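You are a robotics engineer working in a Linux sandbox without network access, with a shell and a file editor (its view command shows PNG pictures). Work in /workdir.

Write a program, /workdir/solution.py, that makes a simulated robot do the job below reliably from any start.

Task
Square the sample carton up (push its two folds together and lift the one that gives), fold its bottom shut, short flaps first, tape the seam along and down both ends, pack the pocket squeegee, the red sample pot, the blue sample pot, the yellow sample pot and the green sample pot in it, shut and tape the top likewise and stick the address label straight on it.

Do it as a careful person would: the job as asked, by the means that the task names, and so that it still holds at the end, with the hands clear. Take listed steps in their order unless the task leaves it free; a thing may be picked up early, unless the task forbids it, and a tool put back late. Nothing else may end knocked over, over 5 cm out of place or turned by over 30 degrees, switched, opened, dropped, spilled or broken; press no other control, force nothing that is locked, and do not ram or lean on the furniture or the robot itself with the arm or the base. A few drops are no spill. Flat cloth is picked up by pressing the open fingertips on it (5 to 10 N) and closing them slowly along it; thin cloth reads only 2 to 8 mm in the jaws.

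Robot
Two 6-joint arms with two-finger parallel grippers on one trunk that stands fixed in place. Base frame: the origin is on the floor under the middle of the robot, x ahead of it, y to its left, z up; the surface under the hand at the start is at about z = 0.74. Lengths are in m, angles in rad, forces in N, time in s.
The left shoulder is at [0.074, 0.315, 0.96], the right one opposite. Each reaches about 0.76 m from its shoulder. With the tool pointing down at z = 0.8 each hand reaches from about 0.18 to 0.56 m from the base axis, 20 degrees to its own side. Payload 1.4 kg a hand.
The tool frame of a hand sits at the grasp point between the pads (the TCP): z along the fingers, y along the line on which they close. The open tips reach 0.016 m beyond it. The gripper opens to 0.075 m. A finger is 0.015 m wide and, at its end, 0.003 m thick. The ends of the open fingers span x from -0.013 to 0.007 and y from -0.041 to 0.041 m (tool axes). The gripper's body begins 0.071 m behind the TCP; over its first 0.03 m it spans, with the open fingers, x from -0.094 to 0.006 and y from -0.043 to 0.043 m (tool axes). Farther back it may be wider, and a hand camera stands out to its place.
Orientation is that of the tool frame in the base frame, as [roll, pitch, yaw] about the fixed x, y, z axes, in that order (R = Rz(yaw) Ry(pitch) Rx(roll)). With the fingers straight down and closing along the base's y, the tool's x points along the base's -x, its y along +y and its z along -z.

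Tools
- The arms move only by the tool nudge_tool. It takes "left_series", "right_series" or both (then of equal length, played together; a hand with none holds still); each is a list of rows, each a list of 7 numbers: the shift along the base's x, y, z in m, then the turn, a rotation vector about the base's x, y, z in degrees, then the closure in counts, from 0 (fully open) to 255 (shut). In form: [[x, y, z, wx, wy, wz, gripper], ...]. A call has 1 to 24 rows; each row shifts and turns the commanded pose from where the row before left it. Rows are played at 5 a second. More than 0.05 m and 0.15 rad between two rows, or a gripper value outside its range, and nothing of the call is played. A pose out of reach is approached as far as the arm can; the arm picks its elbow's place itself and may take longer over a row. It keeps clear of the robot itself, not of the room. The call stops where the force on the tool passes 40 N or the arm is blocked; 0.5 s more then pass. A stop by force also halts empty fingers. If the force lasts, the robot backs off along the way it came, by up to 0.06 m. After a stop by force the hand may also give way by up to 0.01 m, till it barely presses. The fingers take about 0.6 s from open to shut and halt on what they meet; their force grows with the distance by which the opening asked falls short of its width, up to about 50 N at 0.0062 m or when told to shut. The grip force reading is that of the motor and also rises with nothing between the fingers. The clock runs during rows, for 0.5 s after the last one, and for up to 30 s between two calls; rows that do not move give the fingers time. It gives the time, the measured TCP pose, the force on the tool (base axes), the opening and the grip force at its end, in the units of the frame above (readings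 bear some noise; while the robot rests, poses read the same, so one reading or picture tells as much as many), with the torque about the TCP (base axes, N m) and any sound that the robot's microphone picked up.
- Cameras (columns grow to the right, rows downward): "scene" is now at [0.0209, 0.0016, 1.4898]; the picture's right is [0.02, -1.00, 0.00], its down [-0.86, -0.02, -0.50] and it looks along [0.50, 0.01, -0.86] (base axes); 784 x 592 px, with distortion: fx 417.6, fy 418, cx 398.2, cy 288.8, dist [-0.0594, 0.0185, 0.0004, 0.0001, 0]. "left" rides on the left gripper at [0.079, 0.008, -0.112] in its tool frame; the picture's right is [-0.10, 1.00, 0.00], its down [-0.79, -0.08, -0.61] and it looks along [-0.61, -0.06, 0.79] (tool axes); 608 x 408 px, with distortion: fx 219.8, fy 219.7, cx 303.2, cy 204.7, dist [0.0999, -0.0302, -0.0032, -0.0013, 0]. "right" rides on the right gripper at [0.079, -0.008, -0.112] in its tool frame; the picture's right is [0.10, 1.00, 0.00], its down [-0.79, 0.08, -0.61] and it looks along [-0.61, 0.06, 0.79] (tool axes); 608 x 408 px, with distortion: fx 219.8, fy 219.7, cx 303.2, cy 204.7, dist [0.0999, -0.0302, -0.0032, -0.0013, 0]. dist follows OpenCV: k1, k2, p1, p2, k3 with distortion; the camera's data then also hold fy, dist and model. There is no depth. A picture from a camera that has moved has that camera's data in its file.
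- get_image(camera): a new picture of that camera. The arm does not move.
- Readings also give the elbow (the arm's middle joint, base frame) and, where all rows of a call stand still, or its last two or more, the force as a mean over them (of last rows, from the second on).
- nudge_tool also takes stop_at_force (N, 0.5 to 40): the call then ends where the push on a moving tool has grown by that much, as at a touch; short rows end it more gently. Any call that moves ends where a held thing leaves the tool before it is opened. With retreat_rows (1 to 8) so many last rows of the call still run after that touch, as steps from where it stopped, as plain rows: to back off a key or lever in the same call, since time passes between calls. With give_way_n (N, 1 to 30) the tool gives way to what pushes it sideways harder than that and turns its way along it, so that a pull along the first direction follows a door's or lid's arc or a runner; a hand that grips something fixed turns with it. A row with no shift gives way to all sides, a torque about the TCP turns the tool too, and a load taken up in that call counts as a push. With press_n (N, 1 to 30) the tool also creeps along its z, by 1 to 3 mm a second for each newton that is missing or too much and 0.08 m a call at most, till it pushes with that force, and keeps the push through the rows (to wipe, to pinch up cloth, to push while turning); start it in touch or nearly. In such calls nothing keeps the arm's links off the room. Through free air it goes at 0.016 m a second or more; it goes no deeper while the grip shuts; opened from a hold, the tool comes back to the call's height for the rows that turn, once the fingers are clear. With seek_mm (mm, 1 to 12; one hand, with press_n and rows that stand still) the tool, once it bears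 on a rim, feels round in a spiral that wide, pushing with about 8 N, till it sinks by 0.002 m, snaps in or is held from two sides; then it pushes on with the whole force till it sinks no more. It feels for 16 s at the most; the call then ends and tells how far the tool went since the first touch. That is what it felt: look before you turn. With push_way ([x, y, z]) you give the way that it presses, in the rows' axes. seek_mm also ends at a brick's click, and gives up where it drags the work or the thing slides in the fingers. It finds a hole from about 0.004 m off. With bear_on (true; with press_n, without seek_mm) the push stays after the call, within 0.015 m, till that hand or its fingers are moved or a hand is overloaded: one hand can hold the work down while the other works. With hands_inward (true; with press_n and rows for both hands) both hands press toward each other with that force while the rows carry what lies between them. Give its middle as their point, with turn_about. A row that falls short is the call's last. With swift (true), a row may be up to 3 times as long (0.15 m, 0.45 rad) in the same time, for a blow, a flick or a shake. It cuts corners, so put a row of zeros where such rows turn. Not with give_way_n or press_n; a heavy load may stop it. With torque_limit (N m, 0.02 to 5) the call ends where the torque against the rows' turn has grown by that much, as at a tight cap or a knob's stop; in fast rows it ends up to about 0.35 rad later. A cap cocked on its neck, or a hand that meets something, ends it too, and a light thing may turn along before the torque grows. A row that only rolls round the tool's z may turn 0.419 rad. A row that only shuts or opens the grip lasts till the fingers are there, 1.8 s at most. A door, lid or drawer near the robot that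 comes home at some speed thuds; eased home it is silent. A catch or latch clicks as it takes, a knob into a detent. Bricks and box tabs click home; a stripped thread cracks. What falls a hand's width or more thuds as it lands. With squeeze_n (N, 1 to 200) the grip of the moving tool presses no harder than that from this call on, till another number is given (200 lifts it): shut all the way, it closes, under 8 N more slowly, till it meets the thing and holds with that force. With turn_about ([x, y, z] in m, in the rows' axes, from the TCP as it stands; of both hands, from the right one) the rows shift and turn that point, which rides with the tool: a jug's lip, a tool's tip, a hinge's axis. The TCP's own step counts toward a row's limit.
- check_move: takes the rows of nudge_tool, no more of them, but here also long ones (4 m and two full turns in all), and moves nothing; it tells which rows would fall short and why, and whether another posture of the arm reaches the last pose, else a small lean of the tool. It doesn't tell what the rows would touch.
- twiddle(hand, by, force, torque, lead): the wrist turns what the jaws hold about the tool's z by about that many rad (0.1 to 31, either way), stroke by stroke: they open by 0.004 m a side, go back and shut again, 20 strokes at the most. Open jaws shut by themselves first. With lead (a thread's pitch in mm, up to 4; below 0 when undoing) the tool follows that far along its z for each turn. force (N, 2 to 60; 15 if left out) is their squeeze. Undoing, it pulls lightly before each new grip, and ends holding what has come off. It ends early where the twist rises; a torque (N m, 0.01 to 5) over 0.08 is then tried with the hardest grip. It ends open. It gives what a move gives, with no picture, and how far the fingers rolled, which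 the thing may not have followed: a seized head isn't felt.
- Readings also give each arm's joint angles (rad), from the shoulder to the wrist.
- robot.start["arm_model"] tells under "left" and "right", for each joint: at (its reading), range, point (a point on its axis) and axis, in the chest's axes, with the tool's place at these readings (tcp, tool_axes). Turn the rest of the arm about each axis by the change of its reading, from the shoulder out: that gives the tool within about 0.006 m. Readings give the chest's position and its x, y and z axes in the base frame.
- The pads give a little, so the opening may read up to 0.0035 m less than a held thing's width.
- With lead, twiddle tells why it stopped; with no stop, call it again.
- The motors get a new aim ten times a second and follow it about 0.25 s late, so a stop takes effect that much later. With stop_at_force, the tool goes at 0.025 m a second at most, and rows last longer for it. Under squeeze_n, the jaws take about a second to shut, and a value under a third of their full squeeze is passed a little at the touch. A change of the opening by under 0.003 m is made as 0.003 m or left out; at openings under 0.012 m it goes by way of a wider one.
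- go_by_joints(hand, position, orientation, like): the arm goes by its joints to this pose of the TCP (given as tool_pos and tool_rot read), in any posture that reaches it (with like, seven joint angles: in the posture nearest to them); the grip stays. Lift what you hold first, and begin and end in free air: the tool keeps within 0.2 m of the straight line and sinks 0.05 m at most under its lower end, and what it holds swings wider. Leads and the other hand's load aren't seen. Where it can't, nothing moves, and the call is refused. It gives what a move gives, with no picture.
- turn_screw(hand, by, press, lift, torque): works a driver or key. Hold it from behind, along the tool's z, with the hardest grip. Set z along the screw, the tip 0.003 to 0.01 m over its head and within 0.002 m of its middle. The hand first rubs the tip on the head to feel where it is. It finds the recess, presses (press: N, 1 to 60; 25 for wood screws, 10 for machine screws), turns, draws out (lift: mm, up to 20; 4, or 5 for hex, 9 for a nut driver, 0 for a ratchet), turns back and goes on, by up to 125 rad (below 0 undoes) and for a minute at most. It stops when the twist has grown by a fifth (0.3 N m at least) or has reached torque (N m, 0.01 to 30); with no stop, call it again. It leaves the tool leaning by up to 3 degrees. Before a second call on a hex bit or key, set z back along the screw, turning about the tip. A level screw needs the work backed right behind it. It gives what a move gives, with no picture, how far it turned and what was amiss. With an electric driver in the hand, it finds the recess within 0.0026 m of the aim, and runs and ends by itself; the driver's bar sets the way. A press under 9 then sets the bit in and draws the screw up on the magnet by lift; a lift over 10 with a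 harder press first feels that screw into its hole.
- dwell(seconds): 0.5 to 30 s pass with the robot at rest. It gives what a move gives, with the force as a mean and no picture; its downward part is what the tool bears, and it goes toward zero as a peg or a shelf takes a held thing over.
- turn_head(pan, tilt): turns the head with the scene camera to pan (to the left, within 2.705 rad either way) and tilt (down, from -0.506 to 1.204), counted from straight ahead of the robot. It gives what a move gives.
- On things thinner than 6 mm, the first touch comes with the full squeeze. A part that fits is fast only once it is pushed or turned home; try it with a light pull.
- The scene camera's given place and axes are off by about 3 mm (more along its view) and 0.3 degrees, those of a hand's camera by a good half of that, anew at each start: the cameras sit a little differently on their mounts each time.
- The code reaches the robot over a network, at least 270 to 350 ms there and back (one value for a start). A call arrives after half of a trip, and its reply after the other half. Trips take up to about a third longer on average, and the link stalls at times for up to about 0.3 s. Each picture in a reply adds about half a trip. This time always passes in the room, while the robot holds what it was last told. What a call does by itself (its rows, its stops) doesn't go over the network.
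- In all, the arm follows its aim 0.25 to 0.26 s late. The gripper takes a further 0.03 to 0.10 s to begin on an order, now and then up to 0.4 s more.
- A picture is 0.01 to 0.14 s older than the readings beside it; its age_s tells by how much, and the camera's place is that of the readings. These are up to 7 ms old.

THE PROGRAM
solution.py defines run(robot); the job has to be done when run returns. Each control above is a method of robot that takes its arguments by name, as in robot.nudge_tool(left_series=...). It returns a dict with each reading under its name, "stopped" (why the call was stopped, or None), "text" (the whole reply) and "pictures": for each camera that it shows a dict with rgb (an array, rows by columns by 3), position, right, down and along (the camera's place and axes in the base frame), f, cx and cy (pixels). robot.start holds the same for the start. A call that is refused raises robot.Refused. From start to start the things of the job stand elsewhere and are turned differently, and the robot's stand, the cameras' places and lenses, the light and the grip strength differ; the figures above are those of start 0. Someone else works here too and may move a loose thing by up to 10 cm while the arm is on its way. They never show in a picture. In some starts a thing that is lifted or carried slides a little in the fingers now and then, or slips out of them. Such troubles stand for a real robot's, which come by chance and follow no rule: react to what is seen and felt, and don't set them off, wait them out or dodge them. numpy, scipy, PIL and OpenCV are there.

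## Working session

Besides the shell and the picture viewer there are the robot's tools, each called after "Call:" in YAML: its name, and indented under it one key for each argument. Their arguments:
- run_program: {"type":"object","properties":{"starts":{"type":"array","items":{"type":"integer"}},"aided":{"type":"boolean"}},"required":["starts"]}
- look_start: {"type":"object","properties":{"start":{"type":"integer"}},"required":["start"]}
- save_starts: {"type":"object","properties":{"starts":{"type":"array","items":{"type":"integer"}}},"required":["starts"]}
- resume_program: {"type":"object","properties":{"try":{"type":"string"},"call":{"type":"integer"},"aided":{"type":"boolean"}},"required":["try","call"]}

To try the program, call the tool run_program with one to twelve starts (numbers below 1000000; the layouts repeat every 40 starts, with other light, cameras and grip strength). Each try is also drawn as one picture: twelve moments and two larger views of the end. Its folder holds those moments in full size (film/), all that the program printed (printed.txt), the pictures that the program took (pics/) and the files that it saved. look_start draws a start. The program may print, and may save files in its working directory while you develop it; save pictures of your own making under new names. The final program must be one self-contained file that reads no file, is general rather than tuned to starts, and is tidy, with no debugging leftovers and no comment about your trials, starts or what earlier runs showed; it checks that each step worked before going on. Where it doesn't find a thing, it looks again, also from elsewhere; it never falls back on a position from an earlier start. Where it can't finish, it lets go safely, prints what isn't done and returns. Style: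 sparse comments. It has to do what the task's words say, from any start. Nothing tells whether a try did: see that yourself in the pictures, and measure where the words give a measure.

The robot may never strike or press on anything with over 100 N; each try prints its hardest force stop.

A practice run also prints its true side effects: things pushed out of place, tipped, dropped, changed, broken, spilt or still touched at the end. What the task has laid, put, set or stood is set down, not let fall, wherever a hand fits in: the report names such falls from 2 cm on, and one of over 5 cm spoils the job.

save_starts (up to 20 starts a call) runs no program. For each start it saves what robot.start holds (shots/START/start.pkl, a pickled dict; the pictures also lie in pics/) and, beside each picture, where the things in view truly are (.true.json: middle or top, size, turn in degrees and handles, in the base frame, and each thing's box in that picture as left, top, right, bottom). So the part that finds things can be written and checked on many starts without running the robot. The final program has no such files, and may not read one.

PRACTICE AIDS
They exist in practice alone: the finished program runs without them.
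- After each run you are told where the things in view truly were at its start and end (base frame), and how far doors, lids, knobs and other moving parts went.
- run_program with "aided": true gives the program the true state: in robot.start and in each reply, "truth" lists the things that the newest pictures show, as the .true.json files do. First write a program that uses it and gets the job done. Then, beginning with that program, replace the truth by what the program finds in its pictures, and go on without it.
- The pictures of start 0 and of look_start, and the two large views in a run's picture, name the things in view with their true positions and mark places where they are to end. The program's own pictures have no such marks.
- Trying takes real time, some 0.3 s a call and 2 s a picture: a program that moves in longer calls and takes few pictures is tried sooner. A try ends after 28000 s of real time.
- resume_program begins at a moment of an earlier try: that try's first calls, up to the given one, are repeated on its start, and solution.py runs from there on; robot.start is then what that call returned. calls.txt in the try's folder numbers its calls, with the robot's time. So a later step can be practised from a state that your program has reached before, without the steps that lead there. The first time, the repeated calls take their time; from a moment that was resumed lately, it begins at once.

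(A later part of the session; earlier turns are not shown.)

```bash
cd /workdir/dev; ls -la; cat parts.txt build.sh
```

```text
total 380
drwxr-xr-x 2 agent agent  4096 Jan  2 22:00 .
drwxr-xr-x 8 agent agent  4096 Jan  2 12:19 ..
-rw-r--r-- 1 agent agent  1856 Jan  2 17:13 Q.npy
-rw-r--r-- 1 agent agent  9398 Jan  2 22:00 arms.py
-rw-r--r-- 1 agent agent   833 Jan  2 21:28 both.py
-rwxr-xr-x 1 agent agent   196 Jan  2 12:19 build.sh
-rw-r--r-- 1 agent agent 56479 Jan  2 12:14 cal1.pkl
-rw-r--r-- 1 agent agent  3550 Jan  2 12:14 cal1.py
-rw-r--r-- 1 agent agent  1786 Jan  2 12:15 cal2.py
-rw-r--r-- 1 agent agent  2519 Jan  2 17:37 cal3.py
-rw-r--r-- 1 agent agent  1666 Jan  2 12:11 cam.py
-rw-r--r-- 1 agent agent  2309 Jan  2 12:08 core0.py
-rw-r--r-- 1 agent agent  6805 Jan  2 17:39 dbg.py
-rw-r--r-- 1 agent agent  2108 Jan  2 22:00 dv.py
-rw-r--r-- 1 agent agent  1526 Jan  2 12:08 e1.py
-rw-r--r-- 1 agent agent  1596 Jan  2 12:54 e10.py
-rw-r--r-- 1 agent agent  1295 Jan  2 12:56 e11.py
-rw-r--r-- 1 agent agent  1663 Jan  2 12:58 e12.py
-rw-r--r-- 1 agent agent  1949 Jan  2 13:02 e13.py
-rw-r--r-- 1 agent agent  2895 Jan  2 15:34 e14.py
-rw-r--r-- 1 agent agent  1838 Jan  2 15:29 e15.py
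-rw-r--r-- 1 agent agent  1361 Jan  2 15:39 e16.py
-rw-r--r-- 1 agent agent  1195 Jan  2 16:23 e17.py
-rw-r--r-- 1 agent agent   422 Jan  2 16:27 e18.py
-rw-r--r-- 1 agent agent  2065 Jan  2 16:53 e19.py
-rw-r--r-- 1 agent agent  1289 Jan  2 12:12 e2.py
-rw-r--r-- 1 agent agent  1326 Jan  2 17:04 e20.py
-rw-r--r-- 1 agent agent   834 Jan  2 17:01 e21.py
-rw-r--r-- 1 agent agent  1655 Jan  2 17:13 e22.py
-rw-r--r-- 1 agent agent   662 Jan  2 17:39 e23.py
-rw-r--r-- 1 agent agent  2960 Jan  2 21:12 e24.py
-rw-r--r-- 1 agent agent   693 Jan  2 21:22 e25.py
-rw-r--r-- 1 agent agent  1394 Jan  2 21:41 e26.py
-rw-r--r-- 1 agent agent  1950 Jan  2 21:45 e27.py
-rw-r--r-- 1 agent agent   480 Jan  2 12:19 e3.py
-rw-r--r-- 1 agent agent  1239 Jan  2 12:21 e4.py
-rw-r--r-- 1 agent agent  2109 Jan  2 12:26 e5.py
-rw-r--r-- 1 agent agent  1227 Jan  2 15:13 e6.py
-rw-r--r-- 1 agent agent  2774 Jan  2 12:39 e7.py
-rw-r--r-- 1 agent agent  1106 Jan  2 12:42 e8.py
-rw-r--r-- 1 agent agent  1684 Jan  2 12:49 e9.py
-rw-r--r-- 1 agent agent  1445 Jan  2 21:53 f1.py
-rw-r--r-- 1 agent agent  1461 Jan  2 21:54 f2.py
-rw-r--r-- 1 agent agent  1396 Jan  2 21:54 f3.py
-rw-r--r-- 1 agent agent 13550 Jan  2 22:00 find.py
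-rw-r--r-- 1 agent agent  1356 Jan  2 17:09 geo.py
-rw-r--r-- 1 agent agent  3183 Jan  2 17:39 gun.py
-rw-r--r-- 1 agent agent  5605 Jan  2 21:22 job.py
-rw-r--r-- 1 agent agent  1141 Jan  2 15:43 k1.py
-rw-r--r-- 1 agent agent   981 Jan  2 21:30 k10.py
-rw-r--r-- 1 agent agent  2075 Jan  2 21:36 k11.py
-rw-r--r-- 1 agent agent  1617 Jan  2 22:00 k12.py
-rw-r--r-- 1 agent agent   665 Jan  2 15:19 k2.py
-rw-r--r-- 1 agent agent   662 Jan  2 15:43 k3.py
-rw-r--r-- 1 agent agent   451 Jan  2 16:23 k4.py
-rw-r--r-- 1 agent agent   443 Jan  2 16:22 k5.py
-rw-r--r-- 1 agent agent   544 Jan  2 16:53 k6.py
-rw-r--r-- 1 agent agent  1476 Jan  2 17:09 k7.py
-rw-r--r-- 1 agent agent   266 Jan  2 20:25 k8.py
-rw-r--r-- 1 agent agent  1479 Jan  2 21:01 k9.py
-rw-r--r-- 1 agent agent  3021 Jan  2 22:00 kin.py
-rw-r--r-- 1 agent agent   716 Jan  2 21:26 lay.py
-rw-r--r-- 1 agent agent  1079 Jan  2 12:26 mont.py
-rw-r--r-- 1 agent agent   702 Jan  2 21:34 ov.py
-rw-r--r-- 1 agent agent    14 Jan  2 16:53 parts.txt
-rw-r--r-- 1 agent agent  8001 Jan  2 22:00 room.py
-rw-r--r-- 1 agent agent 11343 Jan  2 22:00 see.py
-rwxr-xr-x 1 agent agent   233 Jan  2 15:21 show.sh
-rw-r--r-- 1 agent agent   784 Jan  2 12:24 t1.py
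-rw-r--r-- 1 agent agent  1297 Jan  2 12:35 t2.py
-rw-r--r-- 1 agent agent   866 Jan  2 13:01 t3.py
-rw-r--r-- 1 agent agent   680 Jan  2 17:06 zoom.py
job.py gun.py
#!/bin/bash
# build.sh exp.py : development build
cd /workdir/dev; cat kin.py cam.py arms.py see.py $(cat parts.txt 2>/dev/null) dbg.py "$@" > ../solution.py; python3 -m py_compile ../solution.py
```

```bash
cd /workdir/dev; cat kin.py cam.py arms.py
```

```text
import numpy as np
import cv2
from scipy.ndimage import map_coordinates
from scipy.optimize import least_squares
from scipy.spatial.distance import cdist
from scipy.spatial.transform import Rotation

PI = np.pi
X, Y, Z = np.eye(3)
SIDE = {'left': 1.0, 'right': -1.0}
DOWN = np.diag([-1.0, 1.0, -1.0])
Q_MIN = np.array([-2.583, -1.536, 0.035, -1.536, 0.035, -2.059])
Q_MAX = np.array([3.019, 2.059, 3.054, 1.536, 3.107, 2.059])
WRIST_TO_TCP = np.array([0.044, 0.0, 0.1663])
SHOULDER_Z = 0.96


def vec(*a):
    return np.array(a, float)


def unit(v):
    v = np.asarray(v, float)
    return v / (np.linalg.norm(v) + 1e-12)


def cross(a, b):
    return vec(a[1] * b[2] - a[2] * b[1], a[2] * b[0] - a[0] * b[2], a[0] * b[1] - a[1] * b[0])


def expm(w):
    return cv2.Rodrigues(np.array(w, float))[0]


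def rot(axis, deg):
    return expm(unit(axis) * np.radians(deg))


def logm(R):
    return Rotation.from_matrix(R).as_rotvec()


def frame(z, x):
    """Tool axes with the fingers along z and the camera's side towards x."""
    z = unit(z)
    x = unit(np.asarray(x, float) - z * np.dot(x, z))
    return np.column_stack([x, cross(z, x), z])


def _rx(a):
    c, s = np.cos(a), np.sin(a)
    return np.array([[1, 0, 0], [0, c, -s], [0, s, c]])


def _ry(a):
    c, s = np.cos(a), np.sin(a)
    return np.array([[c, 0, s], [0, 1, 0], [-s, 0, c]])


def _rz(a):
    c, s = np.cos(a), np.sin(a)
    return np.array([[c, -s, 0], [s, c, 0], [0, 0, 1]])


def chain(hand, q):
    """TCP, tool axes, and a point and the axis of every joint."""
    s = SIDE[hand]
    p1 = vec(0.06, 0.3 * s, SHOULDER_Z)
    R1 = _rz(-s * q[0])
    p2 = p1 + R1 @ vec(0.02, 0, 0)
    R2 = R1 @ _ry(q[1])
    p3 = p2 + R2 @ vec(0, 0, 0.264)
    R3 = R2 @ _ry(q[2] - PI / 2)
    p4 = p3 + R3 @ vec(0.245, 0, 0.06)
    R4 = R3 @ _ry(q[3] - PI / 2)
    p5 = p4 + R4 @ vec(0, 0, -0.074)
    R5 = R4 @ _rx(s * (q[4] - PI / 2))
    R = R5 @ _rz(s * q[5]) @ DOWN
    points = np.array([p1, p2, p3, p4, p5, p5])
    axes = np.array([-s * Z, R1[:, 1], R1[:, 1], R1[:, 1], s * R4[:, 0], s * R5[:, 2]])
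    return p5 + R @ WRIST_TO_TCP, R, points, axes


def ik(hand, p, R):
    """Joint angles for a pose, and a measure of the reach that is left (below 0: too far)."""
    s = SIDE[hand]
    w = p - R @ WRIST_TO_TCP - vec(0.06, 0.3 * s, SHOULDER_Z)
    a1 = np.arctan2(w[1], w[0])
    M = _rz(-a1) @ R @ DOWN
    a5 = -np.arcsin(np.clip(M[1, 2], -1, 1))
    pitch = np.arctan2(M[0, 2], M[2, 2])
    a6 = np.arctan2(M[1, 0], M[1, 1])
    r = np.hypot(w[0], w[1]) - 0.02 + 0.074 * np.sin(pitch)
    h = w[2] + 0.074 * np.cos(pitch)
    upper, fore, bend = 0.264, np.hypot(0.245, 0.06), np.arctan2(0.245, 0.06)
    d = np.hypot(r, h)
    c = np.clip((d * d - upper ** 2 - fore ** 2) / (2 * upper * fore), -1, 1)
    e = np.arccos(c)
    q2 = np.arctan2(r, h) - np.arctan2(fore * np.sin(e), upper + fore * c)
    q3 = e - bend + PI / 2
    q = vec(-s * a1, q2, q3, pitch - q2 - q3 + PI, s * a5 + PI / 2, s * a6)
    return q, (upper + fore - d) * 10 + 0.1


class View:
    """A picture with its camera. R's columns are the picture's right, down and along."""

    def __init__(self, pic):
        self.rgb = np.ascontiguousarray(pic['rgb'])
        self.p = np.array(pic['position'], float)
        u, _, vt = np.linalg.svd(np.column_stack([pic['right'], pic['down'], pic['along']]))
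        self.R = u @ vt
        self.K = np.array([[pic['f'], 0, pic['cx']], [0, pic.get('fy', pic['f']), pic['cy']], [0, 0, 1.0]])
        self.dist = np.array(pic.get('dist', np.zeros(5)), float)
        self.h, self.w = self.rgb.shape[:2]

    def project(self, pts):
        c = (np.asarray(pts, float) - self.p) @ self.R
        depth = np.maximum(c[..., 2], 1e-3)
        x, y = c[..., 0] / depth, c[..., 1] / depth
        k1, k2, p1, p2, k3 = self.dist
        r2 = np.minimum(x * x + y * y, 3.0)
        s = 1 + r2 * (k1 + r2 * (k2 + r2 * k3))
        u = x * s + 2 * p1 * x * y + p2 * (r2 + 2 * x * x)
        v = y * s + p1 * (r2 + 2 * y * y) + 2 * p2 * x * y
        return np.stack([self.K[0, 0] * u + self.K[0, 2], self.K[1, 1] * v + self.K[1, 2]], -1)

    def rays(self, px):
        px = np.asarray(px, float)
        n = cv2.undistortPointsIter(px.reshape(-1, 1, 2), self.K, self.dist, None, None, (3, 30, 1e-6)).reshape(-1, 2)
        return (np.c_[n, np.ones(len(n))] @ self.R.T).reshape(px.shape[:-1] + (3,))

    def on_plane(self, px, z):
        d = self.rays(px)
        return self.p + d * ((z - self.p[2]) / d[..., 2:3])

    def sample(self, pts, img=None):
        px = self.project(pts).astype(np.float32)
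        return cv2.remap(self.rgb if img is None else img, px[..., 0], px[..., 1], cv2.INTER_LINEAR)


class Trouble(Exception):
    """A step that could not be done."""


def pressing(pose, force=(0, 0, 0), point=None):
    """A pose together with the force that the hand is to exert there at a point."""
    p, R = pose[:2]
    force = np.asarray(force, float)
    return p, R, np.r_[force, np.cross((p if point is None else point) - p, force)]


def blend(a, b, t):
    return a[0] + t * (b[0] - a[0]), expm(t * logm(b[1] @ a[1].T)) @ a[1], a[2] + t * (b[2] - a[2])


def shifted(pose, d):
    return (pose[0] + d, *pose[1:])


class Calibration:
    """How an arm truly stands: joint zeros, shift and turn of its foot, shift and turn of its camera."""
    SIGMA = np.r_[np.radians([0.6, 0.6, 1.0, 4.0, 3.0, 1.0]), [0.012] * 3, np.radians([0.4, 0.7, 0.3]),
                  [0.0017] * 3, np.radians([0.2] * 3)]

    def __init__(self, hand, x=None):
        self.hand = hand
        self.x = np.zeros(18) if x is None else x
        self.foot = vec(0.06, 0.3 * SIDE[hand], 0.92)
        self.tilt = expm(self.x[9:12])

    def true(self, p, R):
        p, R = chain(self.hand, ik(self.hand, p, R)[0] + self.x[:6])[:2]
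        return self.foot + self.tilt @ (p - self.foot) + self.x[6:9], self.tilt @ R

    def joints(self, p, R):
        q, margin = ik(self.hand, self.foot + self.tilt.T @ (p - self.x[6:9] - self.foot), self.tilt.T @ R)
        q = q - self.x[:6]
        return q, min(np.min(q - Q_MIN), np.min(Q_MAX - q), q[2] - 0.32, margin)

    def read(self, p, R):
        return chain(self.hand, self.joints(p, R)[0])[:2]

    def camera(self, reading, place, axes):
        p, R = self.true(*reading)
        to_true = R @ reading[1].T
        return p + to_true @ (place - reading[0]) + R @ self.x[12:15], R @ expm(self.x[15:18]) @ R.T @ to_true @ axes


class Body:
    """The two arms and the cameras, in true coordinates. Forces are made by bending the soft joints."""
    STIFFNESS = vec(80, 80, 70, 10, 11, 10)

    def __init__(self, robot):
        self.robot = robot
        self.last = robot.start
        self.cal = {h: Calibration(h) for h in SIDE}
        self.grip = {h: 0.0 for h in SIDE}
        self.load = {h: (0.0, np.zeros(3)) for h in SIDE}
        self.head = np.zeros(6)
        self.sent, self.goal, self.trim = {}, {}, {}
        for h in SIDE:
            self.rebase(h)

    def rebase(self, h):
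        self.sent[h], self.goal[h], self.trim[h] = self.reading(h), pressing(self.pose(h)), np.zeros(6)

    def anchor(self, h):
        """Makes the robot's commanded pose known again; for a hand in free air."""
        p, R = self.reading(h)
        self.call('go_by_joints', hand=h, position=list(p), orientation=list(Rotation.from_matrix(R).as_euler('xyz')),
                  like=self.last[h + '_joint angles'])
        self.rebase(h)
        self.sent[h] = p, R

    def call(self, name, **args):
        reply = getattr(self.robot, name)(**args)
        if 'left_tool_pos' in reply:
            self.last = reply
        return reply

    def reading(self, h):
        return np.array(self.last[h + '_tool_pos']), Rotation.from_euler('xyz', self.last[h + '_tool_rot']).as_matrix()

    def pose(self, h):
        return self.cal[h].true(*self.reading(h))

    def aim(self, h):
        return self.goal[h][:2]

    def width(self, h):
        return self.last[h + '_gripper_width']

    def force(self, h):
        return np.array(self.last.get(h + '_mean force', self.last[h + '_force']))

    def margin(self, h, pose):
        return self.cal[h].joints(*pose[:2])[1]

    def look(self, camera='scene'):
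        view = View(self.call('get_image', camera=camera)['pictures'][camera])
        view.name = camera
        view.given = view.p, view.R
        view.hands = {h: (*self.pose(h), self.width(h)) for h in SIDE}
        if camera == 'scene':
            view.p, view.R = view.p + view.R @ self.head[:3], view.R @ expm(self.head[3:])
        else:
            view.reading = self.reading(camera)
            view.p, view.R = self.cal[camera].camera(view.reading, *view.given)
        return view

    def command(self, h, pose):
        """The pose to ask for, so that the arm gets to this one under its load and its push."""
        q = self.cal[h].joints(*pose[:2])[0]
        p, R, points, axes = chain(h, q)
        weight, centre = self.load[h]
        force, moment = pose[2][:3] + weight * Z, pose[2][3:] + np.cross(R @ centre, weight * Z)
        q = q + (axes * (np.cross(p - points, force) + moment)).sum(1) / self.STIFFNESS + self.trim[h]
        return chain(h, np.clip(q, Q_MIN + vec(0.06, 0.06, 0.27, 0.06, 0.06, 0.06), Q_MAX - 0.06))[:2]

    def move(self, left=None, right=None, step=0.04, turn=0.12, rest=0, **options):
        """Takes each hand through its poses; lists of equal length are played in step."""
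        ways = {h: w if isinstance(w, list) else [w] for h, w in (('left', left), ('right', right)) if w is not None}
        legs = max(len(w) for w in ways.values())
        ways = {h: [self.goal[h]] + [s if len(s) > 2 else pressing(s) for s in w + [w[-1]] * (legs - len(w))]
                for h, w in ways.items()}
        stations = {h: [] for h in ways}
        for i in range(legs):
            n = 1
            for h, w in ways.items():
                (p0, R0), (p1, R1) = (stations[h] or [self.sent[h]])[-1], self.command(h, w[i + 1])
                n = max(n, int(np.ceil(max(np.linalg.norm(p1 - p0) / step, np.linalg.norm(logm(R1 @ R0.T)) / turn) - 0.01)))
            for h, w in ways.items():
                stations[h] += [self.command(h, blend(w[i], w[i + 1], (k + 1) / n)) for k in range(n)]
        for h, w in ways.items():
            stations[h] += [stations[h][-1]] * rest
            self.goal[h] = w[-1]
        return self.play(stations, **options)

    def play(self, stations, **options):
        total = len(next(iter(stations.values())))
        size = int(np.ceil(total / np.ceil(total / 24)))
        for first in range(0, total, size):
            series = {}
            for h, way in stations.items():
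                rows, (p, R) = [], self.sent[h]
                for p1, R1 in way[first:first + size]:
                    d, w = p1 - p, logm(R1 @ R.T)
                    cut = min(1.0, 0.049 / (np.linalg.norm(d) + 1e-9), 0.148 / (np.linalg.norm(w) + 1e-9))
                    rows.append([round(float(v), 6) for v in (*(d * cut), *np.degrees(w * cut), self.grip[h])])
                    p, R = p + d * cut, expm(w * cut) @ R
                series[h + '_series'] = rows
                self.sent[h] = p, R
            reply = self.call('nudge_tool', **series, **options)
            if reply['stopped'] or 'hand out of reach' in reply['text']:
                for h in stations:
                    self.rebase(h)
                return False
        return True

    def settle(self, *hands, tries=2, within=0.0015):
        """Trims the command until the readings meet the goal; for hands that touch nothing."""
        for _ in range(tries):
            off = {}
            for h in hands:
                (p, R), (p1, R1) = self.aim(h), self.pose(h)
                if np.linalg.norm(p - p1) > within or np.linalg.norm(logm(R @ R1.T)) > 10 * within:
                    error = self.cal[h].joints(p, R)[0] - self.cal[h].joints(p1, R1)[0]
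                    self.trim[h] = self.trim[h] + np.clip(error, -0.5 / self.STIFFNESS - 0.01, 0.5 / self.STIFFNESS + 0.01)
                    off[h] = self.goal[h]
            if not off:
                return
            self.move(**off)

    def correct(self, h, limit, yielding):
        """Bends the joints further by what they lag; a yielding hand may lag along its push."""
        (p, R, push), now = self.goal[h], self.pose(h)
        if yielding and np.linalg.norm(push[:3]) > 0.1:
            n = unit(push[:3])
            lever = np.cross(push[:3], push[3:]) / (push[:3] @ push[:3])
            p = p + n * (n @ (now[0] + now[1] @ R.T @ lever - p - lever))
        q = self.cal[h].joints(p, R)[0]
        trim = self.trim[h] + 0.8 * (q - self.cal[h].joints(*now)[0])
        self.trim[h] = trim * min(1.0, limit / (np.linalg.norm(self.extra(h, trim)) + 1e-9))

    def extra(self, h, trim=None):
        """The force at the TCP that a trim of the joints amounts to."""
        p, _, points, axes = chain(h, self.cal[h].joints(*self.aim(h))[0])
        weight = 1 / np.sqrt(self.STIFFNESS)
        torque = self.STIFFNESS * (self.trim[h] if trim is None else trim)
        return np.linalg.lstsq(np.cross(axes, p - points) * weight[:, None], torque * weight, rcond=None)[0]

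    def follow(self, poses, limit=15, yielding=(), **options):
        """Goes through poses (by hand) one at a time and makes up for the lag after each."""
        for pose in poses:
            if not self.move(**pose, **options):
                return False
            for h in pose:
                self.correct(h, limit, h in yielding)
        return True

    def relax(self, *hands):
        for h in hands:
            self.trim[h] = np.zeros(6)

    def jaws(self, rows=4, left=None, right=None, **options):
        """Sets the openings, in m."""
        hands = {h: w for h, w in (('left', left), ('right', right)) if w is not None}
        for h, w in hands.items():
            self.grip[h] = float(np.clip(round(255 * (1 - w / 0.075)), 0, 255))
        return self.play({h: [self.sent[h]] * rows for h in hands}, **options)
```

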